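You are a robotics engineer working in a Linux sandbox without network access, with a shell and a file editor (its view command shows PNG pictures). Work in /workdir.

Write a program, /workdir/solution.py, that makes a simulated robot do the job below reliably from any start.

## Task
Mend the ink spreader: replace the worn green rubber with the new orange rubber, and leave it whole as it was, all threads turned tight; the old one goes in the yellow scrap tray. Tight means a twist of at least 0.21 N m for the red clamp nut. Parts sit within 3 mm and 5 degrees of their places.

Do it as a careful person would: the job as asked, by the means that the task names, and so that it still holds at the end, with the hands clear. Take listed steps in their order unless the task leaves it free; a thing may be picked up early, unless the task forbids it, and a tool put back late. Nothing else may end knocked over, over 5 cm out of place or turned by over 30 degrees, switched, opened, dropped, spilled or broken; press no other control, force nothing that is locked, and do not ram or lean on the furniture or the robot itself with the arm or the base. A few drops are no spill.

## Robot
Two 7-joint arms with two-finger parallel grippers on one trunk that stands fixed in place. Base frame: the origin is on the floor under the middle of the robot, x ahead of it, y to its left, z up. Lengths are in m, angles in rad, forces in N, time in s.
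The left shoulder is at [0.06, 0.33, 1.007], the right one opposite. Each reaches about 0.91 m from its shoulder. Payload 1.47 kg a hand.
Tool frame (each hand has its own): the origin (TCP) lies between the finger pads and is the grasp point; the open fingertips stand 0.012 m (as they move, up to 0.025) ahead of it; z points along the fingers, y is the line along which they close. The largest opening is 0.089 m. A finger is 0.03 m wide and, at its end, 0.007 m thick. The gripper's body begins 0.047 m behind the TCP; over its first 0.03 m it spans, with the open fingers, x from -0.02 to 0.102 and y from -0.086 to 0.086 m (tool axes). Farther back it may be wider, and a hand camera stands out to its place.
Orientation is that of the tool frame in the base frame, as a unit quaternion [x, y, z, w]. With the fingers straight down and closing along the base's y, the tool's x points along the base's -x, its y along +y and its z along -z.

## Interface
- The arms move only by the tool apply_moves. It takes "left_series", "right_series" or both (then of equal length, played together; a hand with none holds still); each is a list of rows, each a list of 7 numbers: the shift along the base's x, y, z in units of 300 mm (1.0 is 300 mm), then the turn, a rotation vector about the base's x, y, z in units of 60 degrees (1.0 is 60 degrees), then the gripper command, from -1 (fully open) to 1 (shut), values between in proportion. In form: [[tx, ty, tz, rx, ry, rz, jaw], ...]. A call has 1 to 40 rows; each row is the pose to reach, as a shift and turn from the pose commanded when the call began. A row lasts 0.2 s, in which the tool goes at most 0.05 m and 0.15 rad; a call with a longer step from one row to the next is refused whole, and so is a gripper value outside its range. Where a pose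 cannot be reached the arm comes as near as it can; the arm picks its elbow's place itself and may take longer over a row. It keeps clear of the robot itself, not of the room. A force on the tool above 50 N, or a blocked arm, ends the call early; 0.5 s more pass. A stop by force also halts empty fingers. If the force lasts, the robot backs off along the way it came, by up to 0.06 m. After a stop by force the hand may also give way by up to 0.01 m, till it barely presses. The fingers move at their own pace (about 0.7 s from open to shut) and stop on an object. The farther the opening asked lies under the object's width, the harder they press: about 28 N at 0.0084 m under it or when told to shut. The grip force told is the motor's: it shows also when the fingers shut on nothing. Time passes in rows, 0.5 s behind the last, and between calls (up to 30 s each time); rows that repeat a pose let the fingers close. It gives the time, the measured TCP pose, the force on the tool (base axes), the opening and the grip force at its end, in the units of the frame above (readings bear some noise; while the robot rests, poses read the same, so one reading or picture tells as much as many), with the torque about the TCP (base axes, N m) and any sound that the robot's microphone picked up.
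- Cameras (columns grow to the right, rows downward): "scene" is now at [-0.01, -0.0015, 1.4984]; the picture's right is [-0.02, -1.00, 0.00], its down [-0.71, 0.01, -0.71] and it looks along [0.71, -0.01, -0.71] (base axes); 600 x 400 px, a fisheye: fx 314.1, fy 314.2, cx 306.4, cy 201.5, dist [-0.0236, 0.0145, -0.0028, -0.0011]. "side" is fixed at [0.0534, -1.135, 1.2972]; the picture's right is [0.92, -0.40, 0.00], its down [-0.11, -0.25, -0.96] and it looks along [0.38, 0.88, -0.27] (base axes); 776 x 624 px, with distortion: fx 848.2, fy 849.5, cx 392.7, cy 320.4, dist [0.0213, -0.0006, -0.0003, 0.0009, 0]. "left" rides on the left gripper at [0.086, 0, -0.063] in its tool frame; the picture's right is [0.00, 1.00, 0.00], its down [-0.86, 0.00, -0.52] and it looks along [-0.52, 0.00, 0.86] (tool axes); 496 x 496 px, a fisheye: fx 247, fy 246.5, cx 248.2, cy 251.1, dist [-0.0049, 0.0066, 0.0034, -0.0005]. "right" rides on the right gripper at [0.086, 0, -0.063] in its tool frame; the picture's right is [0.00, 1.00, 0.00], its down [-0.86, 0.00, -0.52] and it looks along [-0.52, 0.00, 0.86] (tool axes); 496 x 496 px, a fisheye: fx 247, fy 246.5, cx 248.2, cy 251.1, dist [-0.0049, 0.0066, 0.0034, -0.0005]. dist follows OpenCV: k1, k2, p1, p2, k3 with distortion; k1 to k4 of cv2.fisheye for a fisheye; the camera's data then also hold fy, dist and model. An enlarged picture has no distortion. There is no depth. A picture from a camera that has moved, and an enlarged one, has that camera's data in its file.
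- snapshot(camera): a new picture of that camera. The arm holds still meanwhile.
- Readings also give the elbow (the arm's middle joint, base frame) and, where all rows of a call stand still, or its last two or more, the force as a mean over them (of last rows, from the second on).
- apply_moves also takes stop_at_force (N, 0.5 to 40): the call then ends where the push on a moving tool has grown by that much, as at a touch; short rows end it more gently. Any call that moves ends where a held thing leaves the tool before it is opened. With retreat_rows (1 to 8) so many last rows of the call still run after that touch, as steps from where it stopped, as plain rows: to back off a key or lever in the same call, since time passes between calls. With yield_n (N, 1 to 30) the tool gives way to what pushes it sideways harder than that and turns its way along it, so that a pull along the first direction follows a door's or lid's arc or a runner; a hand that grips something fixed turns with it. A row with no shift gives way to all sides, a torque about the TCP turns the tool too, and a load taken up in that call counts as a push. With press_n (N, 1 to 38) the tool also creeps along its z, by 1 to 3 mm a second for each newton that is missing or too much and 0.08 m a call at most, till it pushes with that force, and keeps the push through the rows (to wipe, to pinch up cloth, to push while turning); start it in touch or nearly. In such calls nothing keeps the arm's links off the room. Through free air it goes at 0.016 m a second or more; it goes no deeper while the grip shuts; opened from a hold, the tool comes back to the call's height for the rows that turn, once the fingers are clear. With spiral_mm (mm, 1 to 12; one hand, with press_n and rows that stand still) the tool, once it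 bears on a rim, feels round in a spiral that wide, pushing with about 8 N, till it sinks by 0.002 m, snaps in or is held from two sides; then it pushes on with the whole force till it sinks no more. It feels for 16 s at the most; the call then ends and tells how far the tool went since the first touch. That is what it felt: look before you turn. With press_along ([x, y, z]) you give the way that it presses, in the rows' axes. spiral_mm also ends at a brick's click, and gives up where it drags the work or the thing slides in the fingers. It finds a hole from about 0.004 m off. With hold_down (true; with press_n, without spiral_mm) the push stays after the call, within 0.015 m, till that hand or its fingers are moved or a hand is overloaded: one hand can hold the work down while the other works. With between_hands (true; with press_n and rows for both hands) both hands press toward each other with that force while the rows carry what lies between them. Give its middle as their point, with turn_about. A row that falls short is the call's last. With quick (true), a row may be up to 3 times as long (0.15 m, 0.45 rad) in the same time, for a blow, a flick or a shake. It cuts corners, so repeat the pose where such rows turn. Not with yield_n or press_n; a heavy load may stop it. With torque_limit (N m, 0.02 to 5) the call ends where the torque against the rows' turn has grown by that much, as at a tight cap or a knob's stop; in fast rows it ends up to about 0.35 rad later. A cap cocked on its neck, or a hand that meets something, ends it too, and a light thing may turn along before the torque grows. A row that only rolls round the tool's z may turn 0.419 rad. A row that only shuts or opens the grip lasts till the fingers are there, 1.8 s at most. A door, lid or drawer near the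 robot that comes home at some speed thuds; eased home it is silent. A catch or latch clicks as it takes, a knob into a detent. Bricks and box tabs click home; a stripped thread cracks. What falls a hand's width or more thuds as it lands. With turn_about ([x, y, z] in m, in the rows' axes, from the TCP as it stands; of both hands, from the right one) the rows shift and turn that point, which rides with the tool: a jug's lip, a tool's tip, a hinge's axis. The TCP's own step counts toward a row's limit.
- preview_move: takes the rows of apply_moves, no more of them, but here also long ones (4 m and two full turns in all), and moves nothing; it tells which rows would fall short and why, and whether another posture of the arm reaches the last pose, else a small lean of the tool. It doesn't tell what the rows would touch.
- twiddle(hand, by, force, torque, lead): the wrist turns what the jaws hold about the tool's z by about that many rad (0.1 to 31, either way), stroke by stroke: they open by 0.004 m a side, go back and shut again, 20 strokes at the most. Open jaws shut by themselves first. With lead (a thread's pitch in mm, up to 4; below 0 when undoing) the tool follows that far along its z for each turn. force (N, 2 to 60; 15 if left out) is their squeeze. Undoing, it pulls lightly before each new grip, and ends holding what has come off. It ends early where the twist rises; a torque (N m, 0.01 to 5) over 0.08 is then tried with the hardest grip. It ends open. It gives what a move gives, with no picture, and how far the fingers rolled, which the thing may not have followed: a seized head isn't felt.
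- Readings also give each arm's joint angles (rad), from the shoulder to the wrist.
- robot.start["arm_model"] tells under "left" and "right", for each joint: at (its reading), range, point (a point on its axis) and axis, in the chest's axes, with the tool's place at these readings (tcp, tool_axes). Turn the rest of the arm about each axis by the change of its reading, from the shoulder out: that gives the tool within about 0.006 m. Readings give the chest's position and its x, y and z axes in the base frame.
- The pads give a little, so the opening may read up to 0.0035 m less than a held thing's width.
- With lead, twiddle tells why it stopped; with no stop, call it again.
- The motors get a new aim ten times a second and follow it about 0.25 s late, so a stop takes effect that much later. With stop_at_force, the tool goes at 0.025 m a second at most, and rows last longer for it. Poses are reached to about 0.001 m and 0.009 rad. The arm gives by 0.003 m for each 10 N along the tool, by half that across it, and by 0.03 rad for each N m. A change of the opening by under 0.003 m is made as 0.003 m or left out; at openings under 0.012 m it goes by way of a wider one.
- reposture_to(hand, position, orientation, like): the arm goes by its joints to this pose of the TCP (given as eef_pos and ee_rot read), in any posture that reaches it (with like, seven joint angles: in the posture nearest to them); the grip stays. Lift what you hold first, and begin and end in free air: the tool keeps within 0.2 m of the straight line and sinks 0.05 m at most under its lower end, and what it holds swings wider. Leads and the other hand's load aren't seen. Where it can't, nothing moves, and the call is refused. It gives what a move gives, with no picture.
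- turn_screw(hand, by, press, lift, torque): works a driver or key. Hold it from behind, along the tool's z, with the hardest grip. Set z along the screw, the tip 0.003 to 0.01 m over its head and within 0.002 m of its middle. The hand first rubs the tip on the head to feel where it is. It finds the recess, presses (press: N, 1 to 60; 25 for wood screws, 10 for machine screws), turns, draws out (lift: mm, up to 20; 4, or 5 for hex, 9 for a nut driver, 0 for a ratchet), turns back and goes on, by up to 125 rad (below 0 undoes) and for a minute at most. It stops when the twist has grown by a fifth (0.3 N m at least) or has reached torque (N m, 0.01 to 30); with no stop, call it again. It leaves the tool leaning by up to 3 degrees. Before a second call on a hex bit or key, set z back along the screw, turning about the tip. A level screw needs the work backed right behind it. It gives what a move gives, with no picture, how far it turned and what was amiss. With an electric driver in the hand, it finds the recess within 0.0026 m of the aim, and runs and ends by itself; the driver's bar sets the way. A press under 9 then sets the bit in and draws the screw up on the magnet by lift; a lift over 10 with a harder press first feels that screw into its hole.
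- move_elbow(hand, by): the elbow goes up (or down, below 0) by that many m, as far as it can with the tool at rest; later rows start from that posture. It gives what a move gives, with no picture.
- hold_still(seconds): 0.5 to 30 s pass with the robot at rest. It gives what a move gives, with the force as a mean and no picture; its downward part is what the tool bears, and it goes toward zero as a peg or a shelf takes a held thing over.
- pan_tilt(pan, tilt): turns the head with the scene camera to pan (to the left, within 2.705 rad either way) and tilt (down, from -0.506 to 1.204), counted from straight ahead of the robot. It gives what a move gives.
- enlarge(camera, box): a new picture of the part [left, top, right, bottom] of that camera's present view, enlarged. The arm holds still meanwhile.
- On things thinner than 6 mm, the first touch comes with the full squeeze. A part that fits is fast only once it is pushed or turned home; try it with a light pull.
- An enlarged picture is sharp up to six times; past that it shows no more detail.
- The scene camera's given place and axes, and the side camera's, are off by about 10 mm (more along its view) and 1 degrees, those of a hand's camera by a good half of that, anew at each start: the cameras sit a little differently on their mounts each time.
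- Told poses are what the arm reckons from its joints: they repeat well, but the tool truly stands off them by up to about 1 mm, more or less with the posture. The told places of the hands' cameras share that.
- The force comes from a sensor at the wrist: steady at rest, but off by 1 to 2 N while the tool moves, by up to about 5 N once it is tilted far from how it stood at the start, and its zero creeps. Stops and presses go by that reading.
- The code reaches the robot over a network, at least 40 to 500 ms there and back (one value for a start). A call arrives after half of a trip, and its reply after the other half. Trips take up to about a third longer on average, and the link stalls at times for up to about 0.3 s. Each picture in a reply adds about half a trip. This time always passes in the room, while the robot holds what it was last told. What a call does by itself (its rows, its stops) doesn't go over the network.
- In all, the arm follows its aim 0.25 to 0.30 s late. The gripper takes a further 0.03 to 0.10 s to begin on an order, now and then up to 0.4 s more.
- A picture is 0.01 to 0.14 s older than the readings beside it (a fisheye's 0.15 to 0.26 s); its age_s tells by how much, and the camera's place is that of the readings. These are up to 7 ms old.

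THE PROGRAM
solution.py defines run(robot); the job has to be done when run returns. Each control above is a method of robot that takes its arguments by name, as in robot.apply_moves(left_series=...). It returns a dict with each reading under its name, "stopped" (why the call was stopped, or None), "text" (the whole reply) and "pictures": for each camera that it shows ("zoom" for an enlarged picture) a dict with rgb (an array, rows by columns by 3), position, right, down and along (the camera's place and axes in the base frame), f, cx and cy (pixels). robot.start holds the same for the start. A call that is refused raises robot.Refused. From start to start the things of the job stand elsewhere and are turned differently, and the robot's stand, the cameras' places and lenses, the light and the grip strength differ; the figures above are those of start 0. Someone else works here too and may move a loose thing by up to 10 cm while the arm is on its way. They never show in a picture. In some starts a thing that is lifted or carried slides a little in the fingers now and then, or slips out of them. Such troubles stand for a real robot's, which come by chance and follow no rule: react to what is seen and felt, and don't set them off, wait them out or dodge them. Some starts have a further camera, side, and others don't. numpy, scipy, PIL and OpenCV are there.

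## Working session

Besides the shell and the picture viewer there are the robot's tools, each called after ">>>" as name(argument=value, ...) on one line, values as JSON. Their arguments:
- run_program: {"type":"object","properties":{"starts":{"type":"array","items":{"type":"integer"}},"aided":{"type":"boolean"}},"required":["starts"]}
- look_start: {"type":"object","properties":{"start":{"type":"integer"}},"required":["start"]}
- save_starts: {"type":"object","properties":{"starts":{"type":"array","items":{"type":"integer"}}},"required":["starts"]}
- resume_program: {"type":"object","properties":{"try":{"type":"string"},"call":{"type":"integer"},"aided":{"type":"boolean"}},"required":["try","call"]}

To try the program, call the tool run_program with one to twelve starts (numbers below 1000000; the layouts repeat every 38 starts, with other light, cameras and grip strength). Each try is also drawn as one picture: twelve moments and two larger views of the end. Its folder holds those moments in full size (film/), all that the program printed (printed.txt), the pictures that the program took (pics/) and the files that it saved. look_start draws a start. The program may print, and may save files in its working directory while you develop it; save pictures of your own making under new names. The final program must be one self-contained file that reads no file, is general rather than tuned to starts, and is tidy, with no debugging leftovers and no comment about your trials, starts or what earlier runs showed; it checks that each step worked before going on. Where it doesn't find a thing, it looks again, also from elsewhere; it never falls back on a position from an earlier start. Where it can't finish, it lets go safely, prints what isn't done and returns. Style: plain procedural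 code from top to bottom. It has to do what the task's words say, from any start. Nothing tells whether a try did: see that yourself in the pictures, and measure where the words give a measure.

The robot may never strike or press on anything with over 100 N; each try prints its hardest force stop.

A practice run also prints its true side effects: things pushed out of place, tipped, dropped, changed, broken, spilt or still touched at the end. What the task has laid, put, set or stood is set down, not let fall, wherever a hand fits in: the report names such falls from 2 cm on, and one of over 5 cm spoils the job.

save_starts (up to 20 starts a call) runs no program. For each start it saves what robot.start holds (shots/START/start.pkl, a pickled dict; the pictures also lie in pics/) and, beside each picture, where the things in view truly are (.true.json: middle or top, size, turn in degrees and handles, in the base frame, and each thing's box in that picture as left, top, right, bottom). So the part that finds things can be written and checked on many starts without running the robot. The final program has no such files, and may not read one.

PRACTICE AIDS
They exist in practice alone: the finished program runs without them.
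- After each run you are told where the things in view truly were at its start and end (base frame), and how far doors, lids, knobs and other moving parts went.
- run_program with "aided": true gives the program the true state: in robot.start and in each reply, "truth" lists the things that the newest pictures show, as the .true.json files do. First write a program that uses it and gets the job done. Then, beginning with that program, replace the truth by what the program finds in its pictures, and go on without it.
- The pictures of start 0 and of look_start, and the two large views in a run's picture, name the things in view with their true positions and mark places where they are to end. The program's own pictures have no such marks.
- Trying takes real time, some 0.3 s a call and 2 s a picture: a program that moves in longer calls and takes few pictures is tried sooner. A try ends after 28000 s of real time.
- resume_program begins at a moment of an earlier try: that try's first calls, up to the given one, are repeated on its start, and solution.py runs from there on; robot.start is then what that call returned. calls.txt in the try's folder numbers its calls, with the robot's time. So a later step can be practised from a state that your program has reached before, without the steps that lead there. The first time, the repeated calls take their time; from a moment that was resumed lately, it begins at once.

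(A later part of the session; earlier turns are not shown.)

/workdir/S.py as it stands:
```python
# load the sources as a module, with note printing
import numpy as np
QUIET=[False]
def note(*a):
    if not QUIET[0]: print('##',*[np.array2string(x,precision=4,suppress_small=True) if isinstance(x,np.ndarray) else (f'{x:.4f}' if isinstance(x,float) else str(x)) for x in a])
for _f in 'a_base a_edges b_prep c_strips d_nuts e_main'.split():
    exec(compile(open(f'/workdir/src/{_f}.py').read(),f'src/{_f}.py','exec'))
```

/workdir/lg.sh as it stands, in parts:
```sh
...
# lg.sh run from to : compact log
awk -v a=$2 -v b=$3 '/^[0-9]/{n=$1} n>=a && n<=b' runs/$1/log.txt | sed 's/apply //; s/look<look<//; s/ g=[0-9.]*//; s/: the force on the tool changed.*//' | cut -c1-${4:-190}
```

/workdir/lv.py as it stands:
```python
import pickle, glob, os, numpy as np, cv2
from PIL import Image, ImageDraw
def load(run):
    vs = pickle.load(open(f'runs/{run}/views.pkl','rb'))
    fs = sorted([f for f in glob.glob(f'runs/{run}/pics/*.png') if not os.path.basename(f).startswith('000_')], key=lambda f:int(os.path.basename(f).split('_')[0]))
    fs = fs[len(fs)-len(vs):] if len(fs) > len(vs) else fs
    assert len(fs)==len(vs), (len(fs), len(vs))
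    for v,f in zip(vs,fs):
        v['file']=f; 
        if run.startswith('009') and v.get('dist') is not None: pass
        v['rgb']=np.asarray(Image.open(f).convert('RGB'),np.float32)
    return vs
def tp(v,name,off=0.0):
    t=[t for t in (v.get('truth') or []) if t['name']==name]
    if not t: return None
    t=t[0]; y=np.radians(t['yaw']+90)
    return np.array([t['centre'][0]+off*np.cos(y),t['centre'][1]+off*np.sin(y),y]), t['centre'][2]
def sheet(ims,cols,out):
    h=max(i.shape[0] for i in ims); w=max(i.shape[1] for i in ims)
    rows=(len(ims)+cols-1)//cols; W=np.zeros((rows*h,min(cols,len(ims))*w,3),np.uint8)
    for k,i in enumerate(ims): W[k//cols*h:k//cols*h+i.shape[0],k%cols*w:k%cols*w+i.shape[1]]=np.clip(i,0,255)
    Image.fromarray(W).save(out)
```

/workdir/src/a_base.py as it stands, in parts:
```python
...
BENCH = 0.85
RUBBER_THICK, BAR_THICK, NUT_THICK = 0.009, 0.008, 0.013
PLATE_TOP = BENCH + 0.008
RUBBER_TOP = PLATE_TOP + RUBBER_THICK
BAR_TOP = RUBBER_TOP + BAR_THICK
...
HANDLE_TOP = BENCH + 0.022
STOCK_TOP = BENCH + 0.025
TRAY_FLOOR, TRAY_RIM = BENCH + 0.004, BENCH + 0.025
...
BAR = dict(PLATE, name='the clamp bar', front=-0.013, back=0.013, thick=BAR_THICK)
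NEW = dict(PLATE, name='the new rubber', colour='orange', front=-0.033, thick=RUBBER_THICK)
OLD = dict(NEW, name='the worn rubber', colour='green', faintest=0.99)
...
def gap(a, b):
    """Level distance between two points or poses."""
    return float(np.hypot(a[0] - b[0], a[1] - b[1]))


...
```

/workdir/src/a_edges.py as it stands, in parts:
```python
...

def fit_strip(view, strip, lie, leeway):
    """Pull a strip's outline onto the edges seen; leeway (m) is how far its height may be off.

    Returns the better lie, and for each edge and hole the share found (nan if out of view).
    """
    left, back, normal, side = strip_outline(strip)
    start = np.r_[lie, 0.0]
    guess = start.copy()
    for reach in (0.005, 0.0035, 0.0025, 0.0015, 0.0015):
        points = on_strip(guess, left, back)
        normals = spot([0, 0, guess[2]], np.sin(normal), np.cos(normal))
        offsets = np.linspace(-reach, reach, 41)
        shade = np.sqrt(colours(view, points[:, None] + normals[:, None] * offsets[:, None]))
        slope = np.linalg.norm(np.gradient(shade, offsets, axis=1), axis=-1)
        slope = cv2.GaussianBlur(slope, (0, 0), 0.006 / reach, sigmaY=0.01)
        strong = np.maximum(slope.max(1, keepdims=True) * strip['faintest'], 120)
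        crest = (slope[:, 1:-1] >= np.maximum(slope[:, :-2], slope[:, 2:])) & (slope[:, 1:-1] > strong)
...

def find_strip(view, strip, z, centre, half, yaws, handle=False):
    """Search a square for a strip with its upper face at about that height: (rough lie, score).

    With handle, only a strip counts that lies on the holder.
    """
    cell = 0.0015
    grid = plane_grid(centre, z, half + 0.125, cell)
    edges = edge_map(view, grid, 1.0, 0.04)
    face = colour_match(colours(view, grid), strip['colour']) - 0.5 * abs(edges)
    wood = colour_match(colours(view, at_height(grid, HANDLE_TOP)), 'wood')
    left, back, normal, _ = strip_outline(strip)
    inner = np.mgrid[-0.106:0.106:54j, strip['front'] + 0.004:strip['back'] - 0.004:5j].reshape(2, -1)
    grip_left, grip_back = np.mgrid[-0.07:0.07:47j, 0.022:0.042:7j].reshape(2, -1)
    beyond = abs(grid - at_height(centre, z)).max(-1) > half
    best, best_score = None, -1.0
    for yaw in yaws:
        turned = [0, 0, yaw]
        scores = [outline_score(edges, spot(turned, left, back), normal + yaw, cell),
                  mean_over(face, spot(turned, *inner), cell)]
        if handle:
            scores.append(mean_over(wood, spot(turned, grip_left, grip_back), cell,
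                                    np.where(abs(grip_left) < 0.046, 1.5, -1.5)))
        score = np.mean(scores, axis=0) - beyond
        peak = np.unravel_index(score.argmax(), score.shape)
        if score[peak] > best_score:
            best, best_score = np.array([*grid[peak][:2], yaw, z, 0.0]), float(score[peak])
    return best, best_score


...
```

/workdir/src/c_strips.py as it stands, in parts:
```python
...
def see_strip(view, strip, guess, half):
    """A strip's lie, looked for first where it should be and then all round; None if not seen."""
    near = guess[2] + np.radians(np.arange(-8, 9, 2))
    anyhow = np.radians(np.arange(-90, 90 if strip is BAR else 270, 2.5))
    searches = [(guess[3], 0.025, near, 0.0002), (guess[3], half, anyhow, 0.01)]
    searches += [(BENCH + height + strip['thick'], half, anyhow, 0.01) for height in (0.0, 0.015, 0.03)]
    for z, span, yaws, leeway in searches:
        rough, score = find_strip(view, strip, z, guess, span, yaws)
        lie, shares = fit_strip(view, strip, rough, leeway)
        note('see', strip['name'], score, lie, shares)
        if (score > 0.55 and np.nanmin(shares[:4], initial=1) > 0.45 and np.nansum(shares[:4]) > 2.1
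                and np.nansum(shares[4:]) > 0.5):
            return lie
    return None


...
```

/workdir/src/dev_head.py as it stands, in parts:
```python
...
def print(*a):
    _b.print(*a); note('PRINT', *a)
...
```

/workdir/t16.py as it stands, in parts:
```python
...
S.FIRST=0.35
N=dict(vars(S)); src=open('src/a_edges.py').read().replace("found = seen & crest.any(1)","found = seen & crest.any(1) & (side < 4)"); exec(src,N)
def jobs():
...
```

View /workdir/viz/a.png

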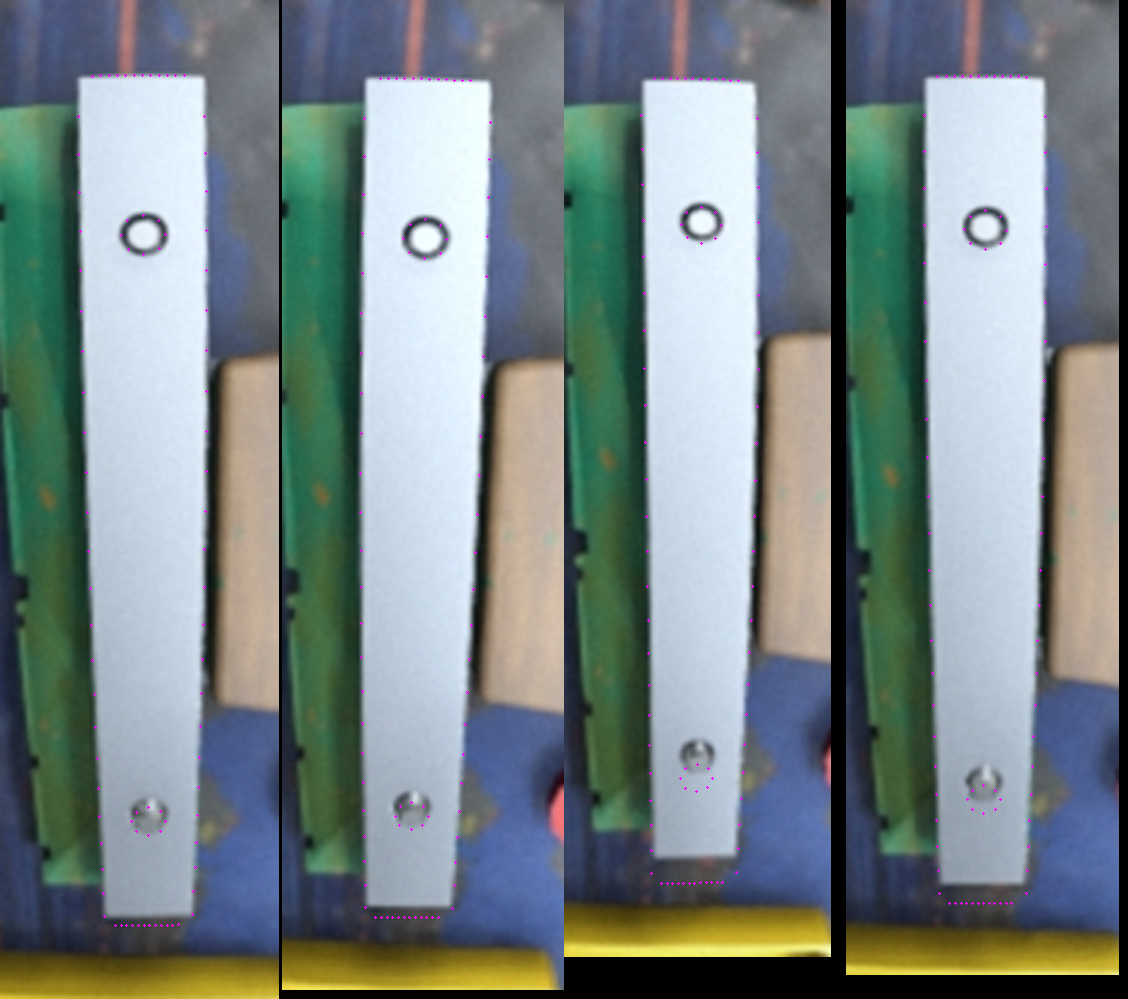

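```bash
cd /workdir; python3 - <<'E'
p='src/a_edges.py'; s=open(p).read()
s=s.replace('''def fit_strip(view, strip, lie, leeway):
    """Pull a strip's outline onto the edges seen; leeway (m) is how far its height may be off.

    Returns''','''def fit_strip(view, strip, lie, leeway, wide=False):
    """Pull a strip's outline onto the edges seen; leeway (m) is how far its height may be off.

    With wide, the edges are looked for farther from the outline. Returns''')
s=s.replace('''With wide, the edges are looked for farther from the outline. Returns the better lie, and for each edge and hole the share found (nan if out of view).''','''With wide, the edges are first looked for farther from the outline.
    Returns the better lie, and for each edge and hole the share found (nan if out of view).''')
s=s.replace("    for reach in (0.005, 0.0035, 0.0025, 0.0015, 0.0015):","    for reach in (0.012, 0.008) * wide + (0.005, 0.0035, 0.0025, 0.0015, 0.0015):")
open(p,'w').write(s)
E
cat > t20.py <<'E'
import S; from S import *
from lv import *
import sys
QUIET[0]=True
NAMES={'the clamp bar':('clamp bar',BAR,0),'o':('worn green rubber',OLD,0.009),'n':('new orange rubber',NEW,0.009)}
def test(run,ks,name):
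    vs=load(run); tn,strip,off=NAMES[name]
    for k in ks:
        v=vs[k]; t=tp(v,tn,off)
        if t is None: continue
        pose,z=t; z+=strip['thick']/2
        print(run,k,v['who'],'truth',pose.round(4),round(z,4))
        for wide in (False,True):
            for h in (0,0.015,0.03):
                rough,score=find_strip(v,strip,BENCH+h+strip['thick'],pose,0.05,pose[2]+np.radians(np.arange(-10,10,2.5)))
                lie,sh=fit_strip(v,strip,rough,0.01,wide)
                print('   ',wide,h,round(score,2),((lie-np.r_[pose,z,0])*1000).round(1),sh.round(2),round(np.nansum(sh),2))
test('020_start761',range(90,97),'the clamp bar')
E
python3 t20.py; grep -n 'PRINT\|## see' runs/018_start38/log.txt | cut -c1-170
```

```text
020_start761 90 look<look<locate_strip truth [0.602  0.049  0.0524] 0.883
    False 0 0.79 [  0.7  -0.2  20.5 -20.  160.4] [0.21 0.58 1.   0.17 0.67 0.33] 2.96
    False 0.015 0.79 [ -1.5  -1.   -1.1  -7.9 131.9] [0.67 0.25 0.   0.06 1.   0.33] 2.31
    False 0.03 0.74 [ -1.   -0.9   5.5   1.4 -16.1] [1.   1.   1.   0.25 1.   0.83] 5.08
    True 0 0.79 [ 1.000e-01 -4.000e-01  1.790e+01 -2.820e+01  3.617e+02] [0.36 0.39 0.53 0.33 1.   0.38] 2.99
    True 0.015 0.79 [-0.9 -1.1  5.6 -0.3  1.9] [1.   1.   1.   1.   0.75 0.5 ] 5.25
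    True 0.03 0.74 [-0.9 -1.1  5.6 -0.3  2.3] [1.   1.   1.   0.97 0.75 0.5 ] 5.22
020_start761 91 look<look<survey truth [0.602  0.049  0.0524] 0.883
    False 0 0.79 [ -7.7  -5.6 -24.7   7.5 -55.2] [0.93 0.85 0.58 0.92 0.75 0.83] 4.86
    False 0.015 0.79 [ -8.7  -6.2 -22.3   9.6 -47.2] [0.93 0.88 0.69 0.97 0.79 0.79] 5.06
    False 0.03 0.87 [ -8.4  -5.7 -19.3   8.9 -43.3] [0.93 0.86 0.83 0.97 0.54 0.79] 4.93
    True 0 0.79 [ -8.6  -6.  -21.    9.2 -46.1] [0.92 0.86 0.83 1.   0.62 0.79] 5.03
    True 0.015 0.79 [ -8.8  -6.2 -21.7   9.6 -47.1] [0.93 0.89 0.67 0.94 0.62 0.83] 4.89
    True 0.03 0.87 [ -8.9  -6.4 -22.8   9.9 -48.9] [0.94 0.85 0.86 1.   0.71 0.79] 5.15
020_start761 92 look<look<locate_strip truth [0.602  0.049  0.0524] 0.883
    False 0 0.79 [  1.1  -0.4  15.7 -22.4 181.3] [0.22 0.28 1.   0.44 0.54 0.29] 2.78
    False 0.015 0.79 [-0.2 -1.1  3.7 -4.1 22.8] [0.96 0.82 1.   0.14 0.46 0.5 ] 3.88
    False 0.03 0.76 [ -0.3  -1.3   3.2   2.1 -19. ] [1.   1.   1.   0.44 0.92 0.79] 5.15
    True 0 0.79 [  2.2  -0.4  33.3 -27.3 345.7] [0.29 0.43 0.69 0.11 0.96 0.33] 2.82
    True 0.015 0.79 [-0.3 -1.2  3.4 -0.6  2.7] [1.   0.97 1.   1.   0.79 0.75] 5.51
    True 0.03 0.76 [-0.3 -1.3  3.5 -0.7  3. ] [1.   0.97 1.   1.   0.71 0.75] 5.43
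020_start761 93 look<look<survey truth [0.602  0.049  0.0524] 0.883
    False 0 0.8 [ -8.   -6.5 -26.9   8.5 -60.3] [0.9  0.85 0.08 1.   0.62 0.79] 4.25
    False 0.015 0.79 [ -8.   -5.7 -18.6   8.4 -42. ] [0.9  0.81 0.72 1.   0.79 0.75] 4.97
    False 0.03 0.88 [ -7.9  -5.6 -18.1   8.3 -41.4] [0.9  0.83 0.72 1.   0.75 0.83] 5.04
    True 0 0.8 [ -7.9  -5.5 -16.9   8.3 -39.9] [0.89 0.89 0.92 1.   0.75 0.79] 5.24
    True 0.015 0.79 [ -7.9  -5.5 -17.8   8.3 -40.8] [0.86 0.79 0.81 1.   0.79 0.83] 5.08
    True 0.03 0.88 [ -8.   -5.7 -18.4   8.4 -42.3] [0.9  0.82 0.67 1.   0.79 0.75] 4.93
020_start761 94 look<look<locate_strip truth [0.602  0.049  0.0524] 0.883
    False 0 0.8 [ 3.000e-01 -1.000e-01  4.900e+00 -1.820e+01  1.322e+02] [0.64 0.22 1.   0.03 0.5  0.42] 2.81
    False 0.015 0.79 [ 0.5 -0.7  8.7 -7.5 47.4] [0.68 0.56 1.   0.03 0.5  0.42] 3.18
    False 0.03 0.77 [ 0.1 -1.1  5.1 -0.8  1.4] [1.   0.9  1.   1.   0.67 0.67] 5.24
    True 0 0.8 [  0.    2.2   4.8 -41.1 284.1] [0.88 0.21 1.   0.14 0.71 0.29] 3.22
    True 0.015 0.79 [ 0.1 -1.1  5.2 -0.7  1.9] [1.   0.9  1.   1.   0.67 0.62] 5.19
    True 0.03 0.77 [ 0.1 -1.1  5.1 -0.8  1.2] [1.   0.9  1.   1.   0.67 0.62] 5.19
020_start761 95 look<look<locate_strip truth [0.602  0.049  0.0524] 0.883
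    False 0 0.8 [  1.1  -0.6  22.4 -20.1 164.7] [0.24 0.83 1.   0.06 0.83 0.46] 3.42
    False 0.015 0.79 [-0.5 -1.3  7.9 -6.9 54.7] [0.71 0.68 1.   0.22 0.54 0.46] 3.61
    False 0.03 0.76 [-0.7 -1.4  6.1 -1.   8.6] [1.   0.99 1.   1.   0.62 0.71] 5.32
    True 0 0.8 [  2.6   1.3  33.5 -37.8 283.4] [0.22 0.78 1.   0.25 0.83 0.17] 3.25
    True 0.015 0.79 [-0.7 -1.4  6.1 -1.   8.8] [1.   0.99 1.   1.   0.67 0.71] 5.36
    True 0.03 0.76 [-0.7 -1.4  6.1 -1.   8.9] [1.   0.99 1.   1.   0.62 0.67] 5.28
020_start761 96 look<look<locate_strip truth [0.602  0.049  0.0524] 0.883
    False 0 0.79 [ -0.3  -0.   11.6 -20.6 245.8] [0.22 0.29 0.36 0.36 1.   0.42] 2.65
    False 0.015 0.8 [-0.8 -0.5  5.9 -6.3 44.3] [0.85 0.53 1.   0.14 0.42 0.5 ] 3.43
    False 0.03 0.75 [-0.7 -0.5  8.1 -0.6 -2.1] [1.   0.97 1.   0.97 0.54 0.5 ] 4.99
    True 0 0.79 [ -3.2   1.8 -11.6 -36.3 266. ] [1.   0.25 1.   0.36 0.83 0.21] 3.65
    True 0.015 0.8 [-0.7 -0.5  8.1 -0.6 -1.9] [1.   0.97 1.   0.97 0.58 0.5 ] 5.03
    True 0.03 0.75 [-0.7 -0.6  8.1 -0.6 -1. ] [1.   0.97 1.   0.97 0.54 0.5 ] 4.99
209:## see the clamp bar 0.8417 [ 0.5866 -0.0231  0.3371  0.8747  0.0004] [1.     0.7917 1.     1.     0.625  0.5833]
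245:## see the worn rubber 0.7361 [ 0.5865 -0.0234  0.3364  0.8669 -0.    ] [0.8889 0.9583 1.     1.     0.375  0.6667]
274:## see the worn rubber 0.8261 [ 0.5591 -0.3014  0.0018  0.8629  0.0007] [0.8194 1.     1.     0.9722 1.     1.    ]
289:## see the new rubber 0.8673 [0.5504 0.2896 0.1029 0.8755 0.0047] [1.     1.     0.6667 1.     1.     1.    ]
345:## see the clamp bar 0.8883 [ 0.6422 -0.0029  0.3385  0.8797  0.0044] [1.     1.     1.     1.     0.9583 1.    ]
422:## PRINT Trouble: the clamp bar does not lie in its place.
877:## PRINT The spreader is mended.
```

```bash
cd /workdir; python3 - <<'E'
p='src/c_strips.py'; s=open(p).read()
old=s[s.index("    searches = [(guess[3], 0.025, near, 0.0002)"):s.index("        note('see', strip['name']")]
new='''    searches = [(guess[3], 0.025, near), (guess[3], half, anyhow)]
    searches += [(BENCH + height + strip['thick'], half, anyhow) for height in (0.0, 0.015, 0.03)]
    for z, span, yaws in searches:
        rough, score = find_strip(view, strip, z, guess, span, yaws)
        lie, shares = fit_any_height(view, strip, rough)
'''
s=s.replace(old,new)
open(p,'w').write(s)
p='src/a_edges.py'; s=open(p).read()
s=s.replace('''def find_strip(view, strip, z, centre''','''def fit_any_height(view, strip, rough):
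    """Fit a strip level at its rough height, or else where a clearly other height or slope fits better."""
    level, shares = fit_strip(view, strip, rough, 0.0002)
    free, free_shares = fit_strip(view, strip, rough, 0.01, wide=True)
    differs = abs(free[3] - rough[3]) > 0.0025 or abs(free[4]) > 0.02
    return (free, free_shares) if differs and np.nansum(free_shares[:4]) > np.nansum(shares[:4]) else (level, shares)


def find_strip(view, strip, z, centre''')
open(p,'w').write(s)
E
cat > t21.py <<'E'
import S; from S import *
from lv import *
import sys,glob,re
from multiprocessing import Pool
QUIET[0]=True
NAMES={'the clamp bar':('clamp bar',BAR,0),'the worn rubber':('worn green rubber',OLD,0.009),'the new rubber':('new orange rubber',NEW,0.009)}
def one(run):
    vs=load(run); out=[]; k=None; lines=open(f'runs/{run}/log.txt').read().split('\n'); done=set()
    for l in lines:
        m=re.search(r' pic(\d+)$',l)
        if m: k=int(m.group(1))
        m=re.match(r'## see (the \w+ \w+)',l); name=None
        if m and 'survey' not in vs[k]['who']: name=m.group(1)
        if l.startswith('## laid'): name='laid'
        if name is None or k in done: continue
        done.add(k); v=vs[k]
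        if name=='laid':
            b=tp(v,'clamp bar',0); n=tp(v,'new orange rubber',0.009)
            name='the clamp bar' if b and n and gap(b[0],n[0])<0.01 else 'the new rubber'
        tn,strip,off=NAMES[name]; t=tp(v,tn,off)
        if t is None: continue
        pose,z=t; z+=strip['thick']/2
        z0=min([PLATE_TOP,RUBBER_TOP,BAR_TOP,HANDLE_TOP+BAR_THICK,STOCK_TOP,TRAY_FLOOR+RUBBER_THICK],key=lambda a:abs(a-z))
        rough,score=find_strip(v,strip,z0,pose,0.025,pose[2]+np.radians(np.arange(-8,9,2)))
        a,sa=fit_strip(v,strip,rough,0.0002); f,sf=fit_strip(v,strip,rough,0.01,True); c,sc=fit_any_height(v,strip,rough)
        out.append((run,k,name,v['who'][10:],((a-np.r_[pose,z,0])*1000).round(1),sa[:4].round(2),((f-np.r_[pose,z,0])*1000).round(1),sf[:4].round(2),not np.allclose(c,a)))
    return out
if __name__=='__main__':
    np.set_printoptions(suppress=True,linewidth=250)
    runs=[r.split('/')[1] for r in sorted(glob.glob('runs/01[89]*')+glob.glob('runs/02*'))]
    R=[x for o in Pool(4).map(one,runs) for x in o]
    for n in NAMES:
        X=[x for x in R if x[2]==n]; print(n,len(X),'free z err',np.percentile([x[6][3] for x in X],[0,5,50,95,100]),'slope',np.percentile([x[6][4] for x in X],[0,5,50,95,100]))
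    for x in R:
        if x[-1]: print(*x)
E
nproc; python3 t21.py
```

```text
2
the clamp bar 99 free z err [-1.4  -0.91 -0.4   0.4   1.5 ] slope [-38.    -9.83   1.1    8.87  14.5 ]
the worn rubber 38 free z err [-0.8   -0.445  0.2    0.8    1.   ] slope [-13.9    -9.53    0.2     6.165   8.6  ]
the new rubber 40 free z err [-0.2   -0.105  0.3    1.2    1.4  ] slope [-12.6  -10.14  -0.5    5.75   8.3 ]
```

```bash
cd /workdir; echo 770; sed -n '/STEP put the left nut on/,/STEP put the right nut on/p' runs/020_start770/log.txt | sed 's/apply //; s/look<look<//; s/ g=[0-9.]*//; s/: the force on the tool changed.*//' | grep '##\|truth\|set_nut_on<' | cut -c1-200 | head -90; echo 792; grep -n -B22 -A3 'PRINT Trouble' runs/020_start792/log.txt | sed 's/apply //; s/look<look<//; s/ g=[0-9.]*//; s/: the force on the tool changed.*//' | cut -c1-200; grep 'out of reach' runs/020_start792/log.txt | cut -c1-300
```

```text
770
## STEP put the left nut on 309 495.2000
## holder [0.6104 0.033  0.0349] 0.8779 [0.6102 0.0339 0.0226] [1.     1.     1.     1.     0.9583 0.75  ]
## nut [ 0.2512 -1.3349  0.993 ]
321 travel<set_nut_on<put_nut_on l t=512.9 p=[0.6069, 0.1419, 0.9212] yaw=90.9 pit=-0.2 F=[0.0, -0.2, -0.4] T=[0.04, -0.01, 0.01] w=0.0308 q7=-1.208
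      truth: nut [0.607, 0.141, 0.901] 165/0
## stud [0.2 0.8 0. ] 0.6804
## nut in hand [ -0.1    1.4  -14.72] 0.8031
324 travel<set_nut_on<put_nut_on l t=514.8 p=[0.6083, 0.1057, 0.9214] yaw=91.0 pit=-0.2 F=[-0.1, 0.2, -0.3] T=[-0.02, -0.01, 0.01] w=0.0308 q7=-1.141
325 settle<set_nut_on<put_nut_on l t=516.1 p=[0.6081, 0.106, 0.9157] yaw=91.0 pit=-0.2 F=[0.1, -0.1, 0.0] T=[0.03, 0.02, 0.01] w=0.0308 q7=-1.14
326 settle<set_nut_on<put_nut_on l t=517.2 p=[0.6092, 0.106, 0.9154] yaw=91.0 pit=-0.2 F=[0.0, 0.1, -0.2] T=[0.0, 0.01, 0.01] w=0.0308 q7=-1.141
327 settle<set_nut_on<put_nut_on l t=518.4 p=[0.6093, 0.105, 0.9154] yaw=91.5 pit=-0.2 F=[0.2, 0.1, -0.3] T=[0.0, 0.04, 0.01] w=0.0308 q7=-1.131
328 set_nut_on<put_nut_on l t=519.8 p=[0.6095, 0.1046, 0.9132] yaw=91.5 pit=-0.2 F=[0.2, 0.1, 0.2] T=[0.01, 0.02, 0.01] w=0.0308 q7=-1.131 !! stopped in row 4 (left hand)
329 set_nut_on<put_nut_on l t=521.1 p=[0.6095, 0.1046, 0.9132] yaw=91.5 pit=-0.2 F=[-0.1, 0.3, 0.4] T=[-0.02, 0.03, 0.01] w=0.0308 q7=-1.131 !! stopped in row 3 (left hand)
## nut on 0.0029 [-0.1  0.3  0.4]
330 set_nut_on<put_nut_on l t=522.5 p=[0.6086, 0.1049, 0.9225] yaw=91.5 pit=-0.2 F=[-0.1, 0.1, -0.3] T=[-0.01, -0.01, 0.01] w=0.0308 q7=-1.131
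331 travel<set_nut_on<put_nut_on l t=523.8 p=[0.6076, 0.1419, 0.9225] yaw=91.0 pit=-0.2 F=[-0.2, 0.2, -0.1] T=[-0.02, -0.02, 0.01] w=0.0308 q7=-1.201
      truth: nut [0.608, 0.141, 0.903] 165/0
## stud [0.2 0.5 0. ] 0.6593
## nut in hand [ -0.3    0.7  -14.72] 0.8054
334 travel<set_nut_on<put_nut_on l t=525.7 p=[0.6088, 0.1076, 0.9226] yaw=91.0 pit=-0.2 F=[0.0, 0.3, -0.3] T=[-0.03, 0.0, 0.01] w=0.0308 q7=-1.141
335 settle<set_nut_on<put_nut_on l t=527.0 p=[0.6088, 0.1077, 0.9167] yaw=91.0 pit=-0.2 F=[0.2, 0.0, 0.2] T=[0.01, 0.03, 0.01] w=0.0308 q7=-1.141
336 settle<set_nut_on<put_nut_on l t=528.2 p=[0.6088, 0.1077, 0.9167] yaw=91.0 pit=-0.2 F=[0.0, 0.3, -0.2] T=[-0.04, 0.01, 0.01] w=0.0308 q7=-1.141
337 settle<set_nut_on<put_nut_on l t=529.3 p=[0.6089, 0.1077, 0.9166] yaw=91.5 pit=-0.2 F=[0.3, 0.4, -0.2] T=[-0.06, 0.04, 0.01] w=0.0308 q7=-1.133
338 set_nut_on<put_nut_on l t=530.8 p=[0.6094, 0.1072, 0.9126] yaw=91.5 pit=-0.2 F=[-0.4, -0.2, 0.4] T=[-0.01, 0.01, 0.01] w=0.0308 q7=-1.133 !! stopped in row 4 (left hand)
339 set_nut_on<put_nut_on l t=532.1 p=[0.6095, 0.1073, 0.9126] yaw=91.5 pit=-0.2 F=[0.0, 0.2, -0.2] T=[-0.01, 0.0, 0.01] w=0.0308 q7=-1.131 !! stopped in row 3 (left hand)
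## nut on 0.0023 [ 0.   0.2 -0.2]
340 set_nut_on<put_nut_on l t=533.4 p=[0.609, 0.1073, 0.9224] yaw=91.5 pit=-0.2 F=[0.0, 0.0, -0.5] T=[0.01, 0.01, 0.01] w=0.0308 q7=-1.133
341 travel<set_nut_on<put_nut_on l t=534.7 p=[0.6077, 0.1415, 0.9229] yaw=91.0 pit=-0.2 F=[0.1, 0.0, -0.3] T=[0.01, 0.01, 0.01] w=0.0308 q7=-1.199
      truth: holder [0.646, 0.035, 0.868] -90/0; new [0.601, 0.035, 0.862] -90/0
## stud [0.8 0.9 0. ] 0.7011
## nut in hand [ -0.1    0.8  -14.72] 0.7975
344 travel<set_nut_on<put_nut_on l t=536.6 p=[0.6092, 0.105, 0.9224] yaw=91.0 pit=-0.2 F=[0.1, 0.1, -0.3] T=[0.0, 0.02, 0.01] w=0.0308 q7=-1.136
345 settle<set_nut_on<put_nut_on l t=538.0 p=[0.6091, 0.1052, 0.9166] yaw=91.0 pit=-0.2 F=[0.1, 0.0, -0.1] T=[0.01, 0.02, 0.01] w=0.0308 q7=-1.136
346 settle<set_nut_on<put_nut_on l t=539.1 p=[0.6092, 0.1052, 0.9166] yaw=91.0 pit=-0.2 F=[0.2, 0.2, -0.2] T=[-0.03, 0.02, 0.01] w=0.0308 q7=-1.136
347 settle<set_nut_on<put_nut_on l t=540.2 p=[0.6103, 0.1052, 0.9163] yaw=91.5 pit=-0.2 F=[0.0, 0.3, -0.4] T=[-0.03, 0.0, 0.01] w=0.0308 q7=-1.127
348 settle<set_nut_on<put_nut_on l t=541.3 p=[0.6092, 0.1039, 0.9164] yaw=91.5 pit=-0.2 F=[-0.1, 0.3, -0.3] T=[-0.04, -0.01, 0.01] w=0.0308 q7=-1.126
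349 settle<set_nut_on<put_nut_on l t=542.5 p=[0.6092, 0.1039, 0.9163] yaw=91.5 pit=-0.2 F=[0.0, 0.3, 0.1] T=[-0.04, 0.0, 0.01] w=0.0308 q7=-1.126
350 set_nut_on<put_nut_on l t=544.0 p=[0.6095, 0.104, 0.9133] yaw=91.5 pit=-0.2 F=[0.0, 0.3, 0.5] T=[0.0, 0.01, 0.01] w=0.0308 q7=-1.124 !! stopped in row 4 (left hand)
351 set_nut_on<put_nut_on l t=545.4 p=[0.6096, 0.1041, 0.9133] yaw=91.5 pit=-0.2 F=[0.3, 0.3, 0.6] T=[-0.01, 0.06, 0.01] w=0.0308 q7=-1.126 !! stopped in row 3 (left hand)
## nut on 0.0030 [0.3 0.3 0.6]
352 set_nut_on<put_nut_on l t=546.6 p=[0.6098, 0.1041, 0.9226] yaw=91.5 pit=-0.2 F=[-0.1, 0.4, -0.7] T=[-0.05, -0.02, 0.01] w=0.0308 q7=-1.126
353 travel<set_nut_on<put_nut_on l t=548.0 p=[0.6077, 0.1418, 0.9224] yaw=91.0 pit=-0.2 F=[0.0, 0.0, -0.3] T=[0.01, 0.0, 0.01] w=0.0308 q7=-1.197
## stud [0.7 0.9 0. ] 0.6901
## nut in hand [ -0.2    1.   -14.72] 0.8031
356 travel<set_nut_on<put_nut_on l t=549.9 p=[0.6106, 0.1063, 0.9224] yaw=91.0 pit=-0.2 F=[0.4, 0.6, -0.3] T=[-0.08, 0.06, 0.01] w=0.0308 q7=-1.136
357 settle<set_nut_on<put_nut_on l t=551.2 p=[0.6108, 0.1063, 0.9168] yaw=91.0 pit=-0.2 F=[0.2, 0.1, -0.3] T=[0.0, 0.04, 0.01] w=0.0308 q7=-1.136
358 settle<set_nut_on<put_nut_on l t=552.3 p=[0.6109, 0.1063, 0.9169] yaw=91.0 pit=-0.2 F=[0.3, -0.1, 0.0] T=[0.02, 0.05, 0.01] w=0.0308 q7=-1.136
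359 settle<set_nut_on<put_nut_on l t=553.5 p=[0.6109, 0.1063, 0.9168] yaw=91.5 pit=-0.2 F=[0.1, 0.0, -0.2] T=[0.01, 0.02, 0.02] w=0.0308 q7=-1.127
360 set_nut_on<put_nut_on l t=554.9 p=[0.6109, 0.1063, 0.9136] yaw=91.5 pit=-0.2 F=[0.4, 0.1, 0.6] T=[-0.01, 0.07, 0.01] w=0.0308 q7=-1.127 !! stopped in row 4 (left hand)
361 set_nut_on<put_nut_on l t=556.2 p=[0.6111, 0.1062, 0.9135] yaw=91.5 pit=-0.2 F=[0.1, 0.1, 0.7] T=[0.0, 0.02, 0.01] w=0.0308 q7=-1.127 !! stopped in row 3 (left hand)
## nut on 0.0032 [0.1 0.1 0.7]
362 set_nut_on<put_nut_on l t=557.5 p=[0.6109, 0.1064, 0.9226] yaw=91.5 pit=-0.2 F=[0.0, 0.1, -0.6] T=[-0.01, 0.01, 0.01] w=0.0308 q7=-1.127
363 travel<set_nut_on<put_nut_on l t=558.8 p=[0.6074, 0.1412, 0.9219] yaw=91.0 pit=-0.2 F=[0.3, -0.1, -0.3] T=[0.02, 0.05, 0.02] w=0.0308 q7=-1.196
      truth: nut [0.607, 0.141, 0.902] 165/0
## stud [0.8 0.9 0. ] 0.7159
## nut in hand [ -0.2    1.4  -14.72] 0.7920
366 travel<set_nut_on<put_nut_on l t=560.9 p=[0.6077, 0.1058, 0.9224] yaw=91.0 pit=-0.2 F=[0.2, 0.2, -0.3] T=[-0.02, 0.03, 0.01] w=0.0308 q7=-1.133
367 settle<set_nut_on<put_nut_on l t=562.2 p=[0.6079, 0.1062, 0.9163] yaw=91.0 pit=-0.2 F=[0.2, 0.3, -0.2] T=[-0.03, 0.02, 0.02] w=0.0308 q7=-1.131
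368 settle<set_nut_on<put_nut_on l t=563.3 p=[0.6079, 0.1062, 0.9163] yaw=91.0 pit=-0.2 F=[0.0, 0.1, -0.2] T=[0.0, 0.0, 0.02] w=0.0308 q7=-1.131
369 settle<set_nut_on<put_nut_on l t=564.4 p=[0.6078, 0.1051, 0.9163] yaw=91.5 pit=-0.2 F=[0.4, 0.3, -0.3] T=[-0.03, 0.06, 0.01] w=0.0308 q7=-1.122
370 set_nut_on<put_nut_on l t=565.8 p=[0.6082, 0.1051, 0.9134] yaw=91.5 pit=-0.2 F=[0.3, 0.3, 0.3] T=[-0.04, 0.04, 0.02] w=0.0308 q7=-1.121 !! stopped in row 4 (left hand)
371 set_nut_on<put_nut_on l t=567.2 p=[0.6085, 0.105, 0.9134] yaw=91.5 pit=-0.2 F=[0.4, 0.3, 0.2] T=[-0.02, 0.07, 0.02] w=0.0308 q7=-1.121 !! stopped in row 3 (left hand)
## nut on 0.0031 [0.4 0.3 0.2]
372 set_nut_on<put_nut_on l t=568.5 p=[0.6085, 0.1049, 0.9227] yaw=91.5 pit=-0.2 F=[0.1, 0.1, -0.4] T=[-0.01, 0.02, 0.0] w=0.0308 q7=-1.122
## PRINT Trouble: the left nut does not go over its stud.
## touch -0.0012
      truth: nut [0.671, 0.117, 0.856] 166/0
## holder [0.6102 0.0339 0.0349] 0.8705 [0.6105 0.0345 0.0181] [1.     1.     1.     1.     0.7917 0.75  ]
## nut [ 0.9227 -1.1228  1.0954]
390 travel<set_nut_on<put_nut_on l t=595.6 p=[0.6081, 0.1416, 0.9228] yaw=91.1 pit=0.0 F=[0.1, 0.2, -0.5] T=[-0.02, 0.02, 0.01] w=0.0308 q7=-1.185
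      truth: nut [0.608, 0.142, 0.902] 165/1
## stud [0.5 0.9 0. ] 0.6790
## nut in hand [  0.1    1.7  -14.72] 0.8079
393 travel<set_nut_on<put_nut_on l t=597.6 p=[0.6093, 0.106, 0.9224] yaw=91.1 pit=0.0 F=[0.1, 0.2, -0.5] T=[-0.03, 0.02, 0.01] w=0.0308 q7=-1.121
394 settle<set_nut_on<put_nut_on l t=598.9 p=[0.6097, 0.1062, 0.9164] yaw=91.1 pit=0.0 F=[0.3, 0.1, 0.0] T=[0.0, 0.05, 0.01] w=0.0308 q7=-1.121
395 set_nut_on<put_nut_on l t=600.7 p=[0.6095, 0.106, 0.9097] yaw=91.1 pit=-0.0 F=[0.6, 0.1, 0.4] T=[0.0, 0.12, 0.02] w=0.0308 q7=-1.119 !! stopped in row 5 (left hand)
## nut on -0.0006 [0.6 0.1 0.4]
## pull 3.4000
## STEP put the right nut on 424 662.4000
792
305-237 snaps locate_strip pic44
306-## see the new rubber 0.9008 [ 0.6775  0.2175  0.0375  0.8745 -0.0021] [1.     1.     1.     1.     1.     0.9583]
307-238 travel<take_hold<take_strip l t=386.2 p=[0.6656, 0.2856, 0.9199] yaw=91.8 pit=-0.2 F=[0.0, 0.1, -0.1] T=[-0.01, 0.02, 0.0] w=0.0619 q7=-1.471
308-239 hold_ rest<take_hold<take_strip l t=387.3 p=[0.6657, 0.2854, 0.9201] yaw=91.8 pit=-0.2 F=[0.0, 0.1, -0.2] T=[-0.03, 0.02, 0.0] w=0.0619 q7=-1.471
309-240 take_hold<take_strip<put_strip_on l t=389.3 p=[0.6656, 0.2855, 0.8894] yaw=91.8 pit=-0.2 F=[0.0, 0.0, -0.1] T=[0.0, 0.02, 0.01] w=0.0619 q7=-1.487
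310-241 set_jaws<take_hold<take_strip l t=390.9 p=[0.6656, 0.2854, 0.8898] yaw=91.6 pit=-0.2 F=[-0.1, 0.1, -0.1] T=[-0.02, 0.0, 0.0] w=0.0469 q7=-1.487
311-242 snaps grip_shift pic45
312-      truth: new [0.668, 0.218, 0.87] -87/0; board [0.668, 0.218, 0.858] -87/0
313-## grip [ 1.2108 -0.2078  1.867  -0.2549  4.1867] [0.7639 0.75   1.        nan 1.        nan]
314-243 take_strip<put_strip_on l t=392.1 p=[0.6649, 0.2852, 0.8968] yaw=91.6 pit=-0.3 F=[0.1, 0.1, -1.1] T=[0.06, 0.04, 0.0] w=0.0469 q7=-1.484
315-244 hold_ rest<pull<take_strip l t=393.2 p=[0.665, 0.2852, 0.8965] yaw=91.6 pit=-0.3 F=[0.1, 0.1, -1.2] T=[0.05, 0.03, 0.0] w=0.0469 q7=-1.485
316-245 take_strip<put_strip_on l t=395.1 p=[0.6652, 0.2855, 0.9193] yaw=91.8 pit=-0.3 F=[0.0, 0.0, -1.2] T=[0.07, 0.01, 0.0] w=0.0469 q7=-1.484
317-246 hold_ rest<pull<take_strip l t=396.2 p=[0.6653, 0.2855, 0.9194] yaw=91.6 pit=-0.3 F=[0.0, 0.0, -1.1] T=[0.08, 0.01, 0.0] w=0.0465 q7=-1.484
318-247 snaps grip_shift pic46
319-      truth: new [0.668, 0.218, 0.9] -87/0
320-## grip [ 1.0444 -0.1486  1.6885 -0.0295  2.1969] [0.7639 0.75   1.        nan 1.        nan]
321-248 carry_strip<take_strip<put_strip_on l t=397.6 p=[0.6653, 0.2855, 0.9189] yaw=91.1 pit=-0.3 F=[0.1, 0.0, -1.3] T=[0.06, 0.03, 0.0] w=0.0465 q7=-1.491
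322-249 carry_strip<locate_studs<lay_on_studs l t=400.9 p=[0.5309, -0.0127, 0.9191] yaw=90.6 pit=-0.6 F=[0.0, 0.0, -1.2] T=[0.06, 0.0, 0.0] w=0.0465 q7=-0.888
323-250 snaps locate_studs pic47
324-      truth: holder [0.6, -0.087, 0.868] -70/0; new [0.532, -0.08, 0.894] -89/5; bar [0.624, -0.078, 0.876] -71/0
325-251 enlar see_stud pic48
326-## stud [-3.7 -3.3  0. ] 0.1598
327:## PRINT Trouble: a stud is not to be seen.
328-252 let_go l t=402.1 p=[0.5308, -0.0124, 0.9217] yaw=90.6 pit=-0.1 F=[0.1, -0.1, -1.3] T=[0.08, 0.02, 0.0] w=0.0465 q7=-0.892
329-253 let_go l t=405.3 p=[0.6659, 0.2853, 0.9215] yaw=91.8 pit=-0.4 F=[0.0, 0.0, -1.3] T=[0.07, 0.02, 0.0] w=0.0465 q7=-1.477
330-254 lower_to_touch<let_go l t=407.8 p=[0.666, 0.2844, 0.8993] yaw=91.8 pit=-0.2 F=[0.0, -0.1, -1.2] T=[0.08, 0.02, 0.0] w=0.0465 q7=-1.475 !! stopped in row 10 (left hand)
448 apply travel<locate_nut<hold_nut l t=701.8 p=[0.496, -0.0507, 0.9498] yaw=-155.4 pit=-0.2 F=[-0.3, 0.1, -0.1] T=[-0.02, -0.02, 0.01] w=0.0455 g=0.1 q7=1.316 !! left hand out of reach, approached as far as the arm can: row 10 (row 10: the arm would meet the other arm; sh
```

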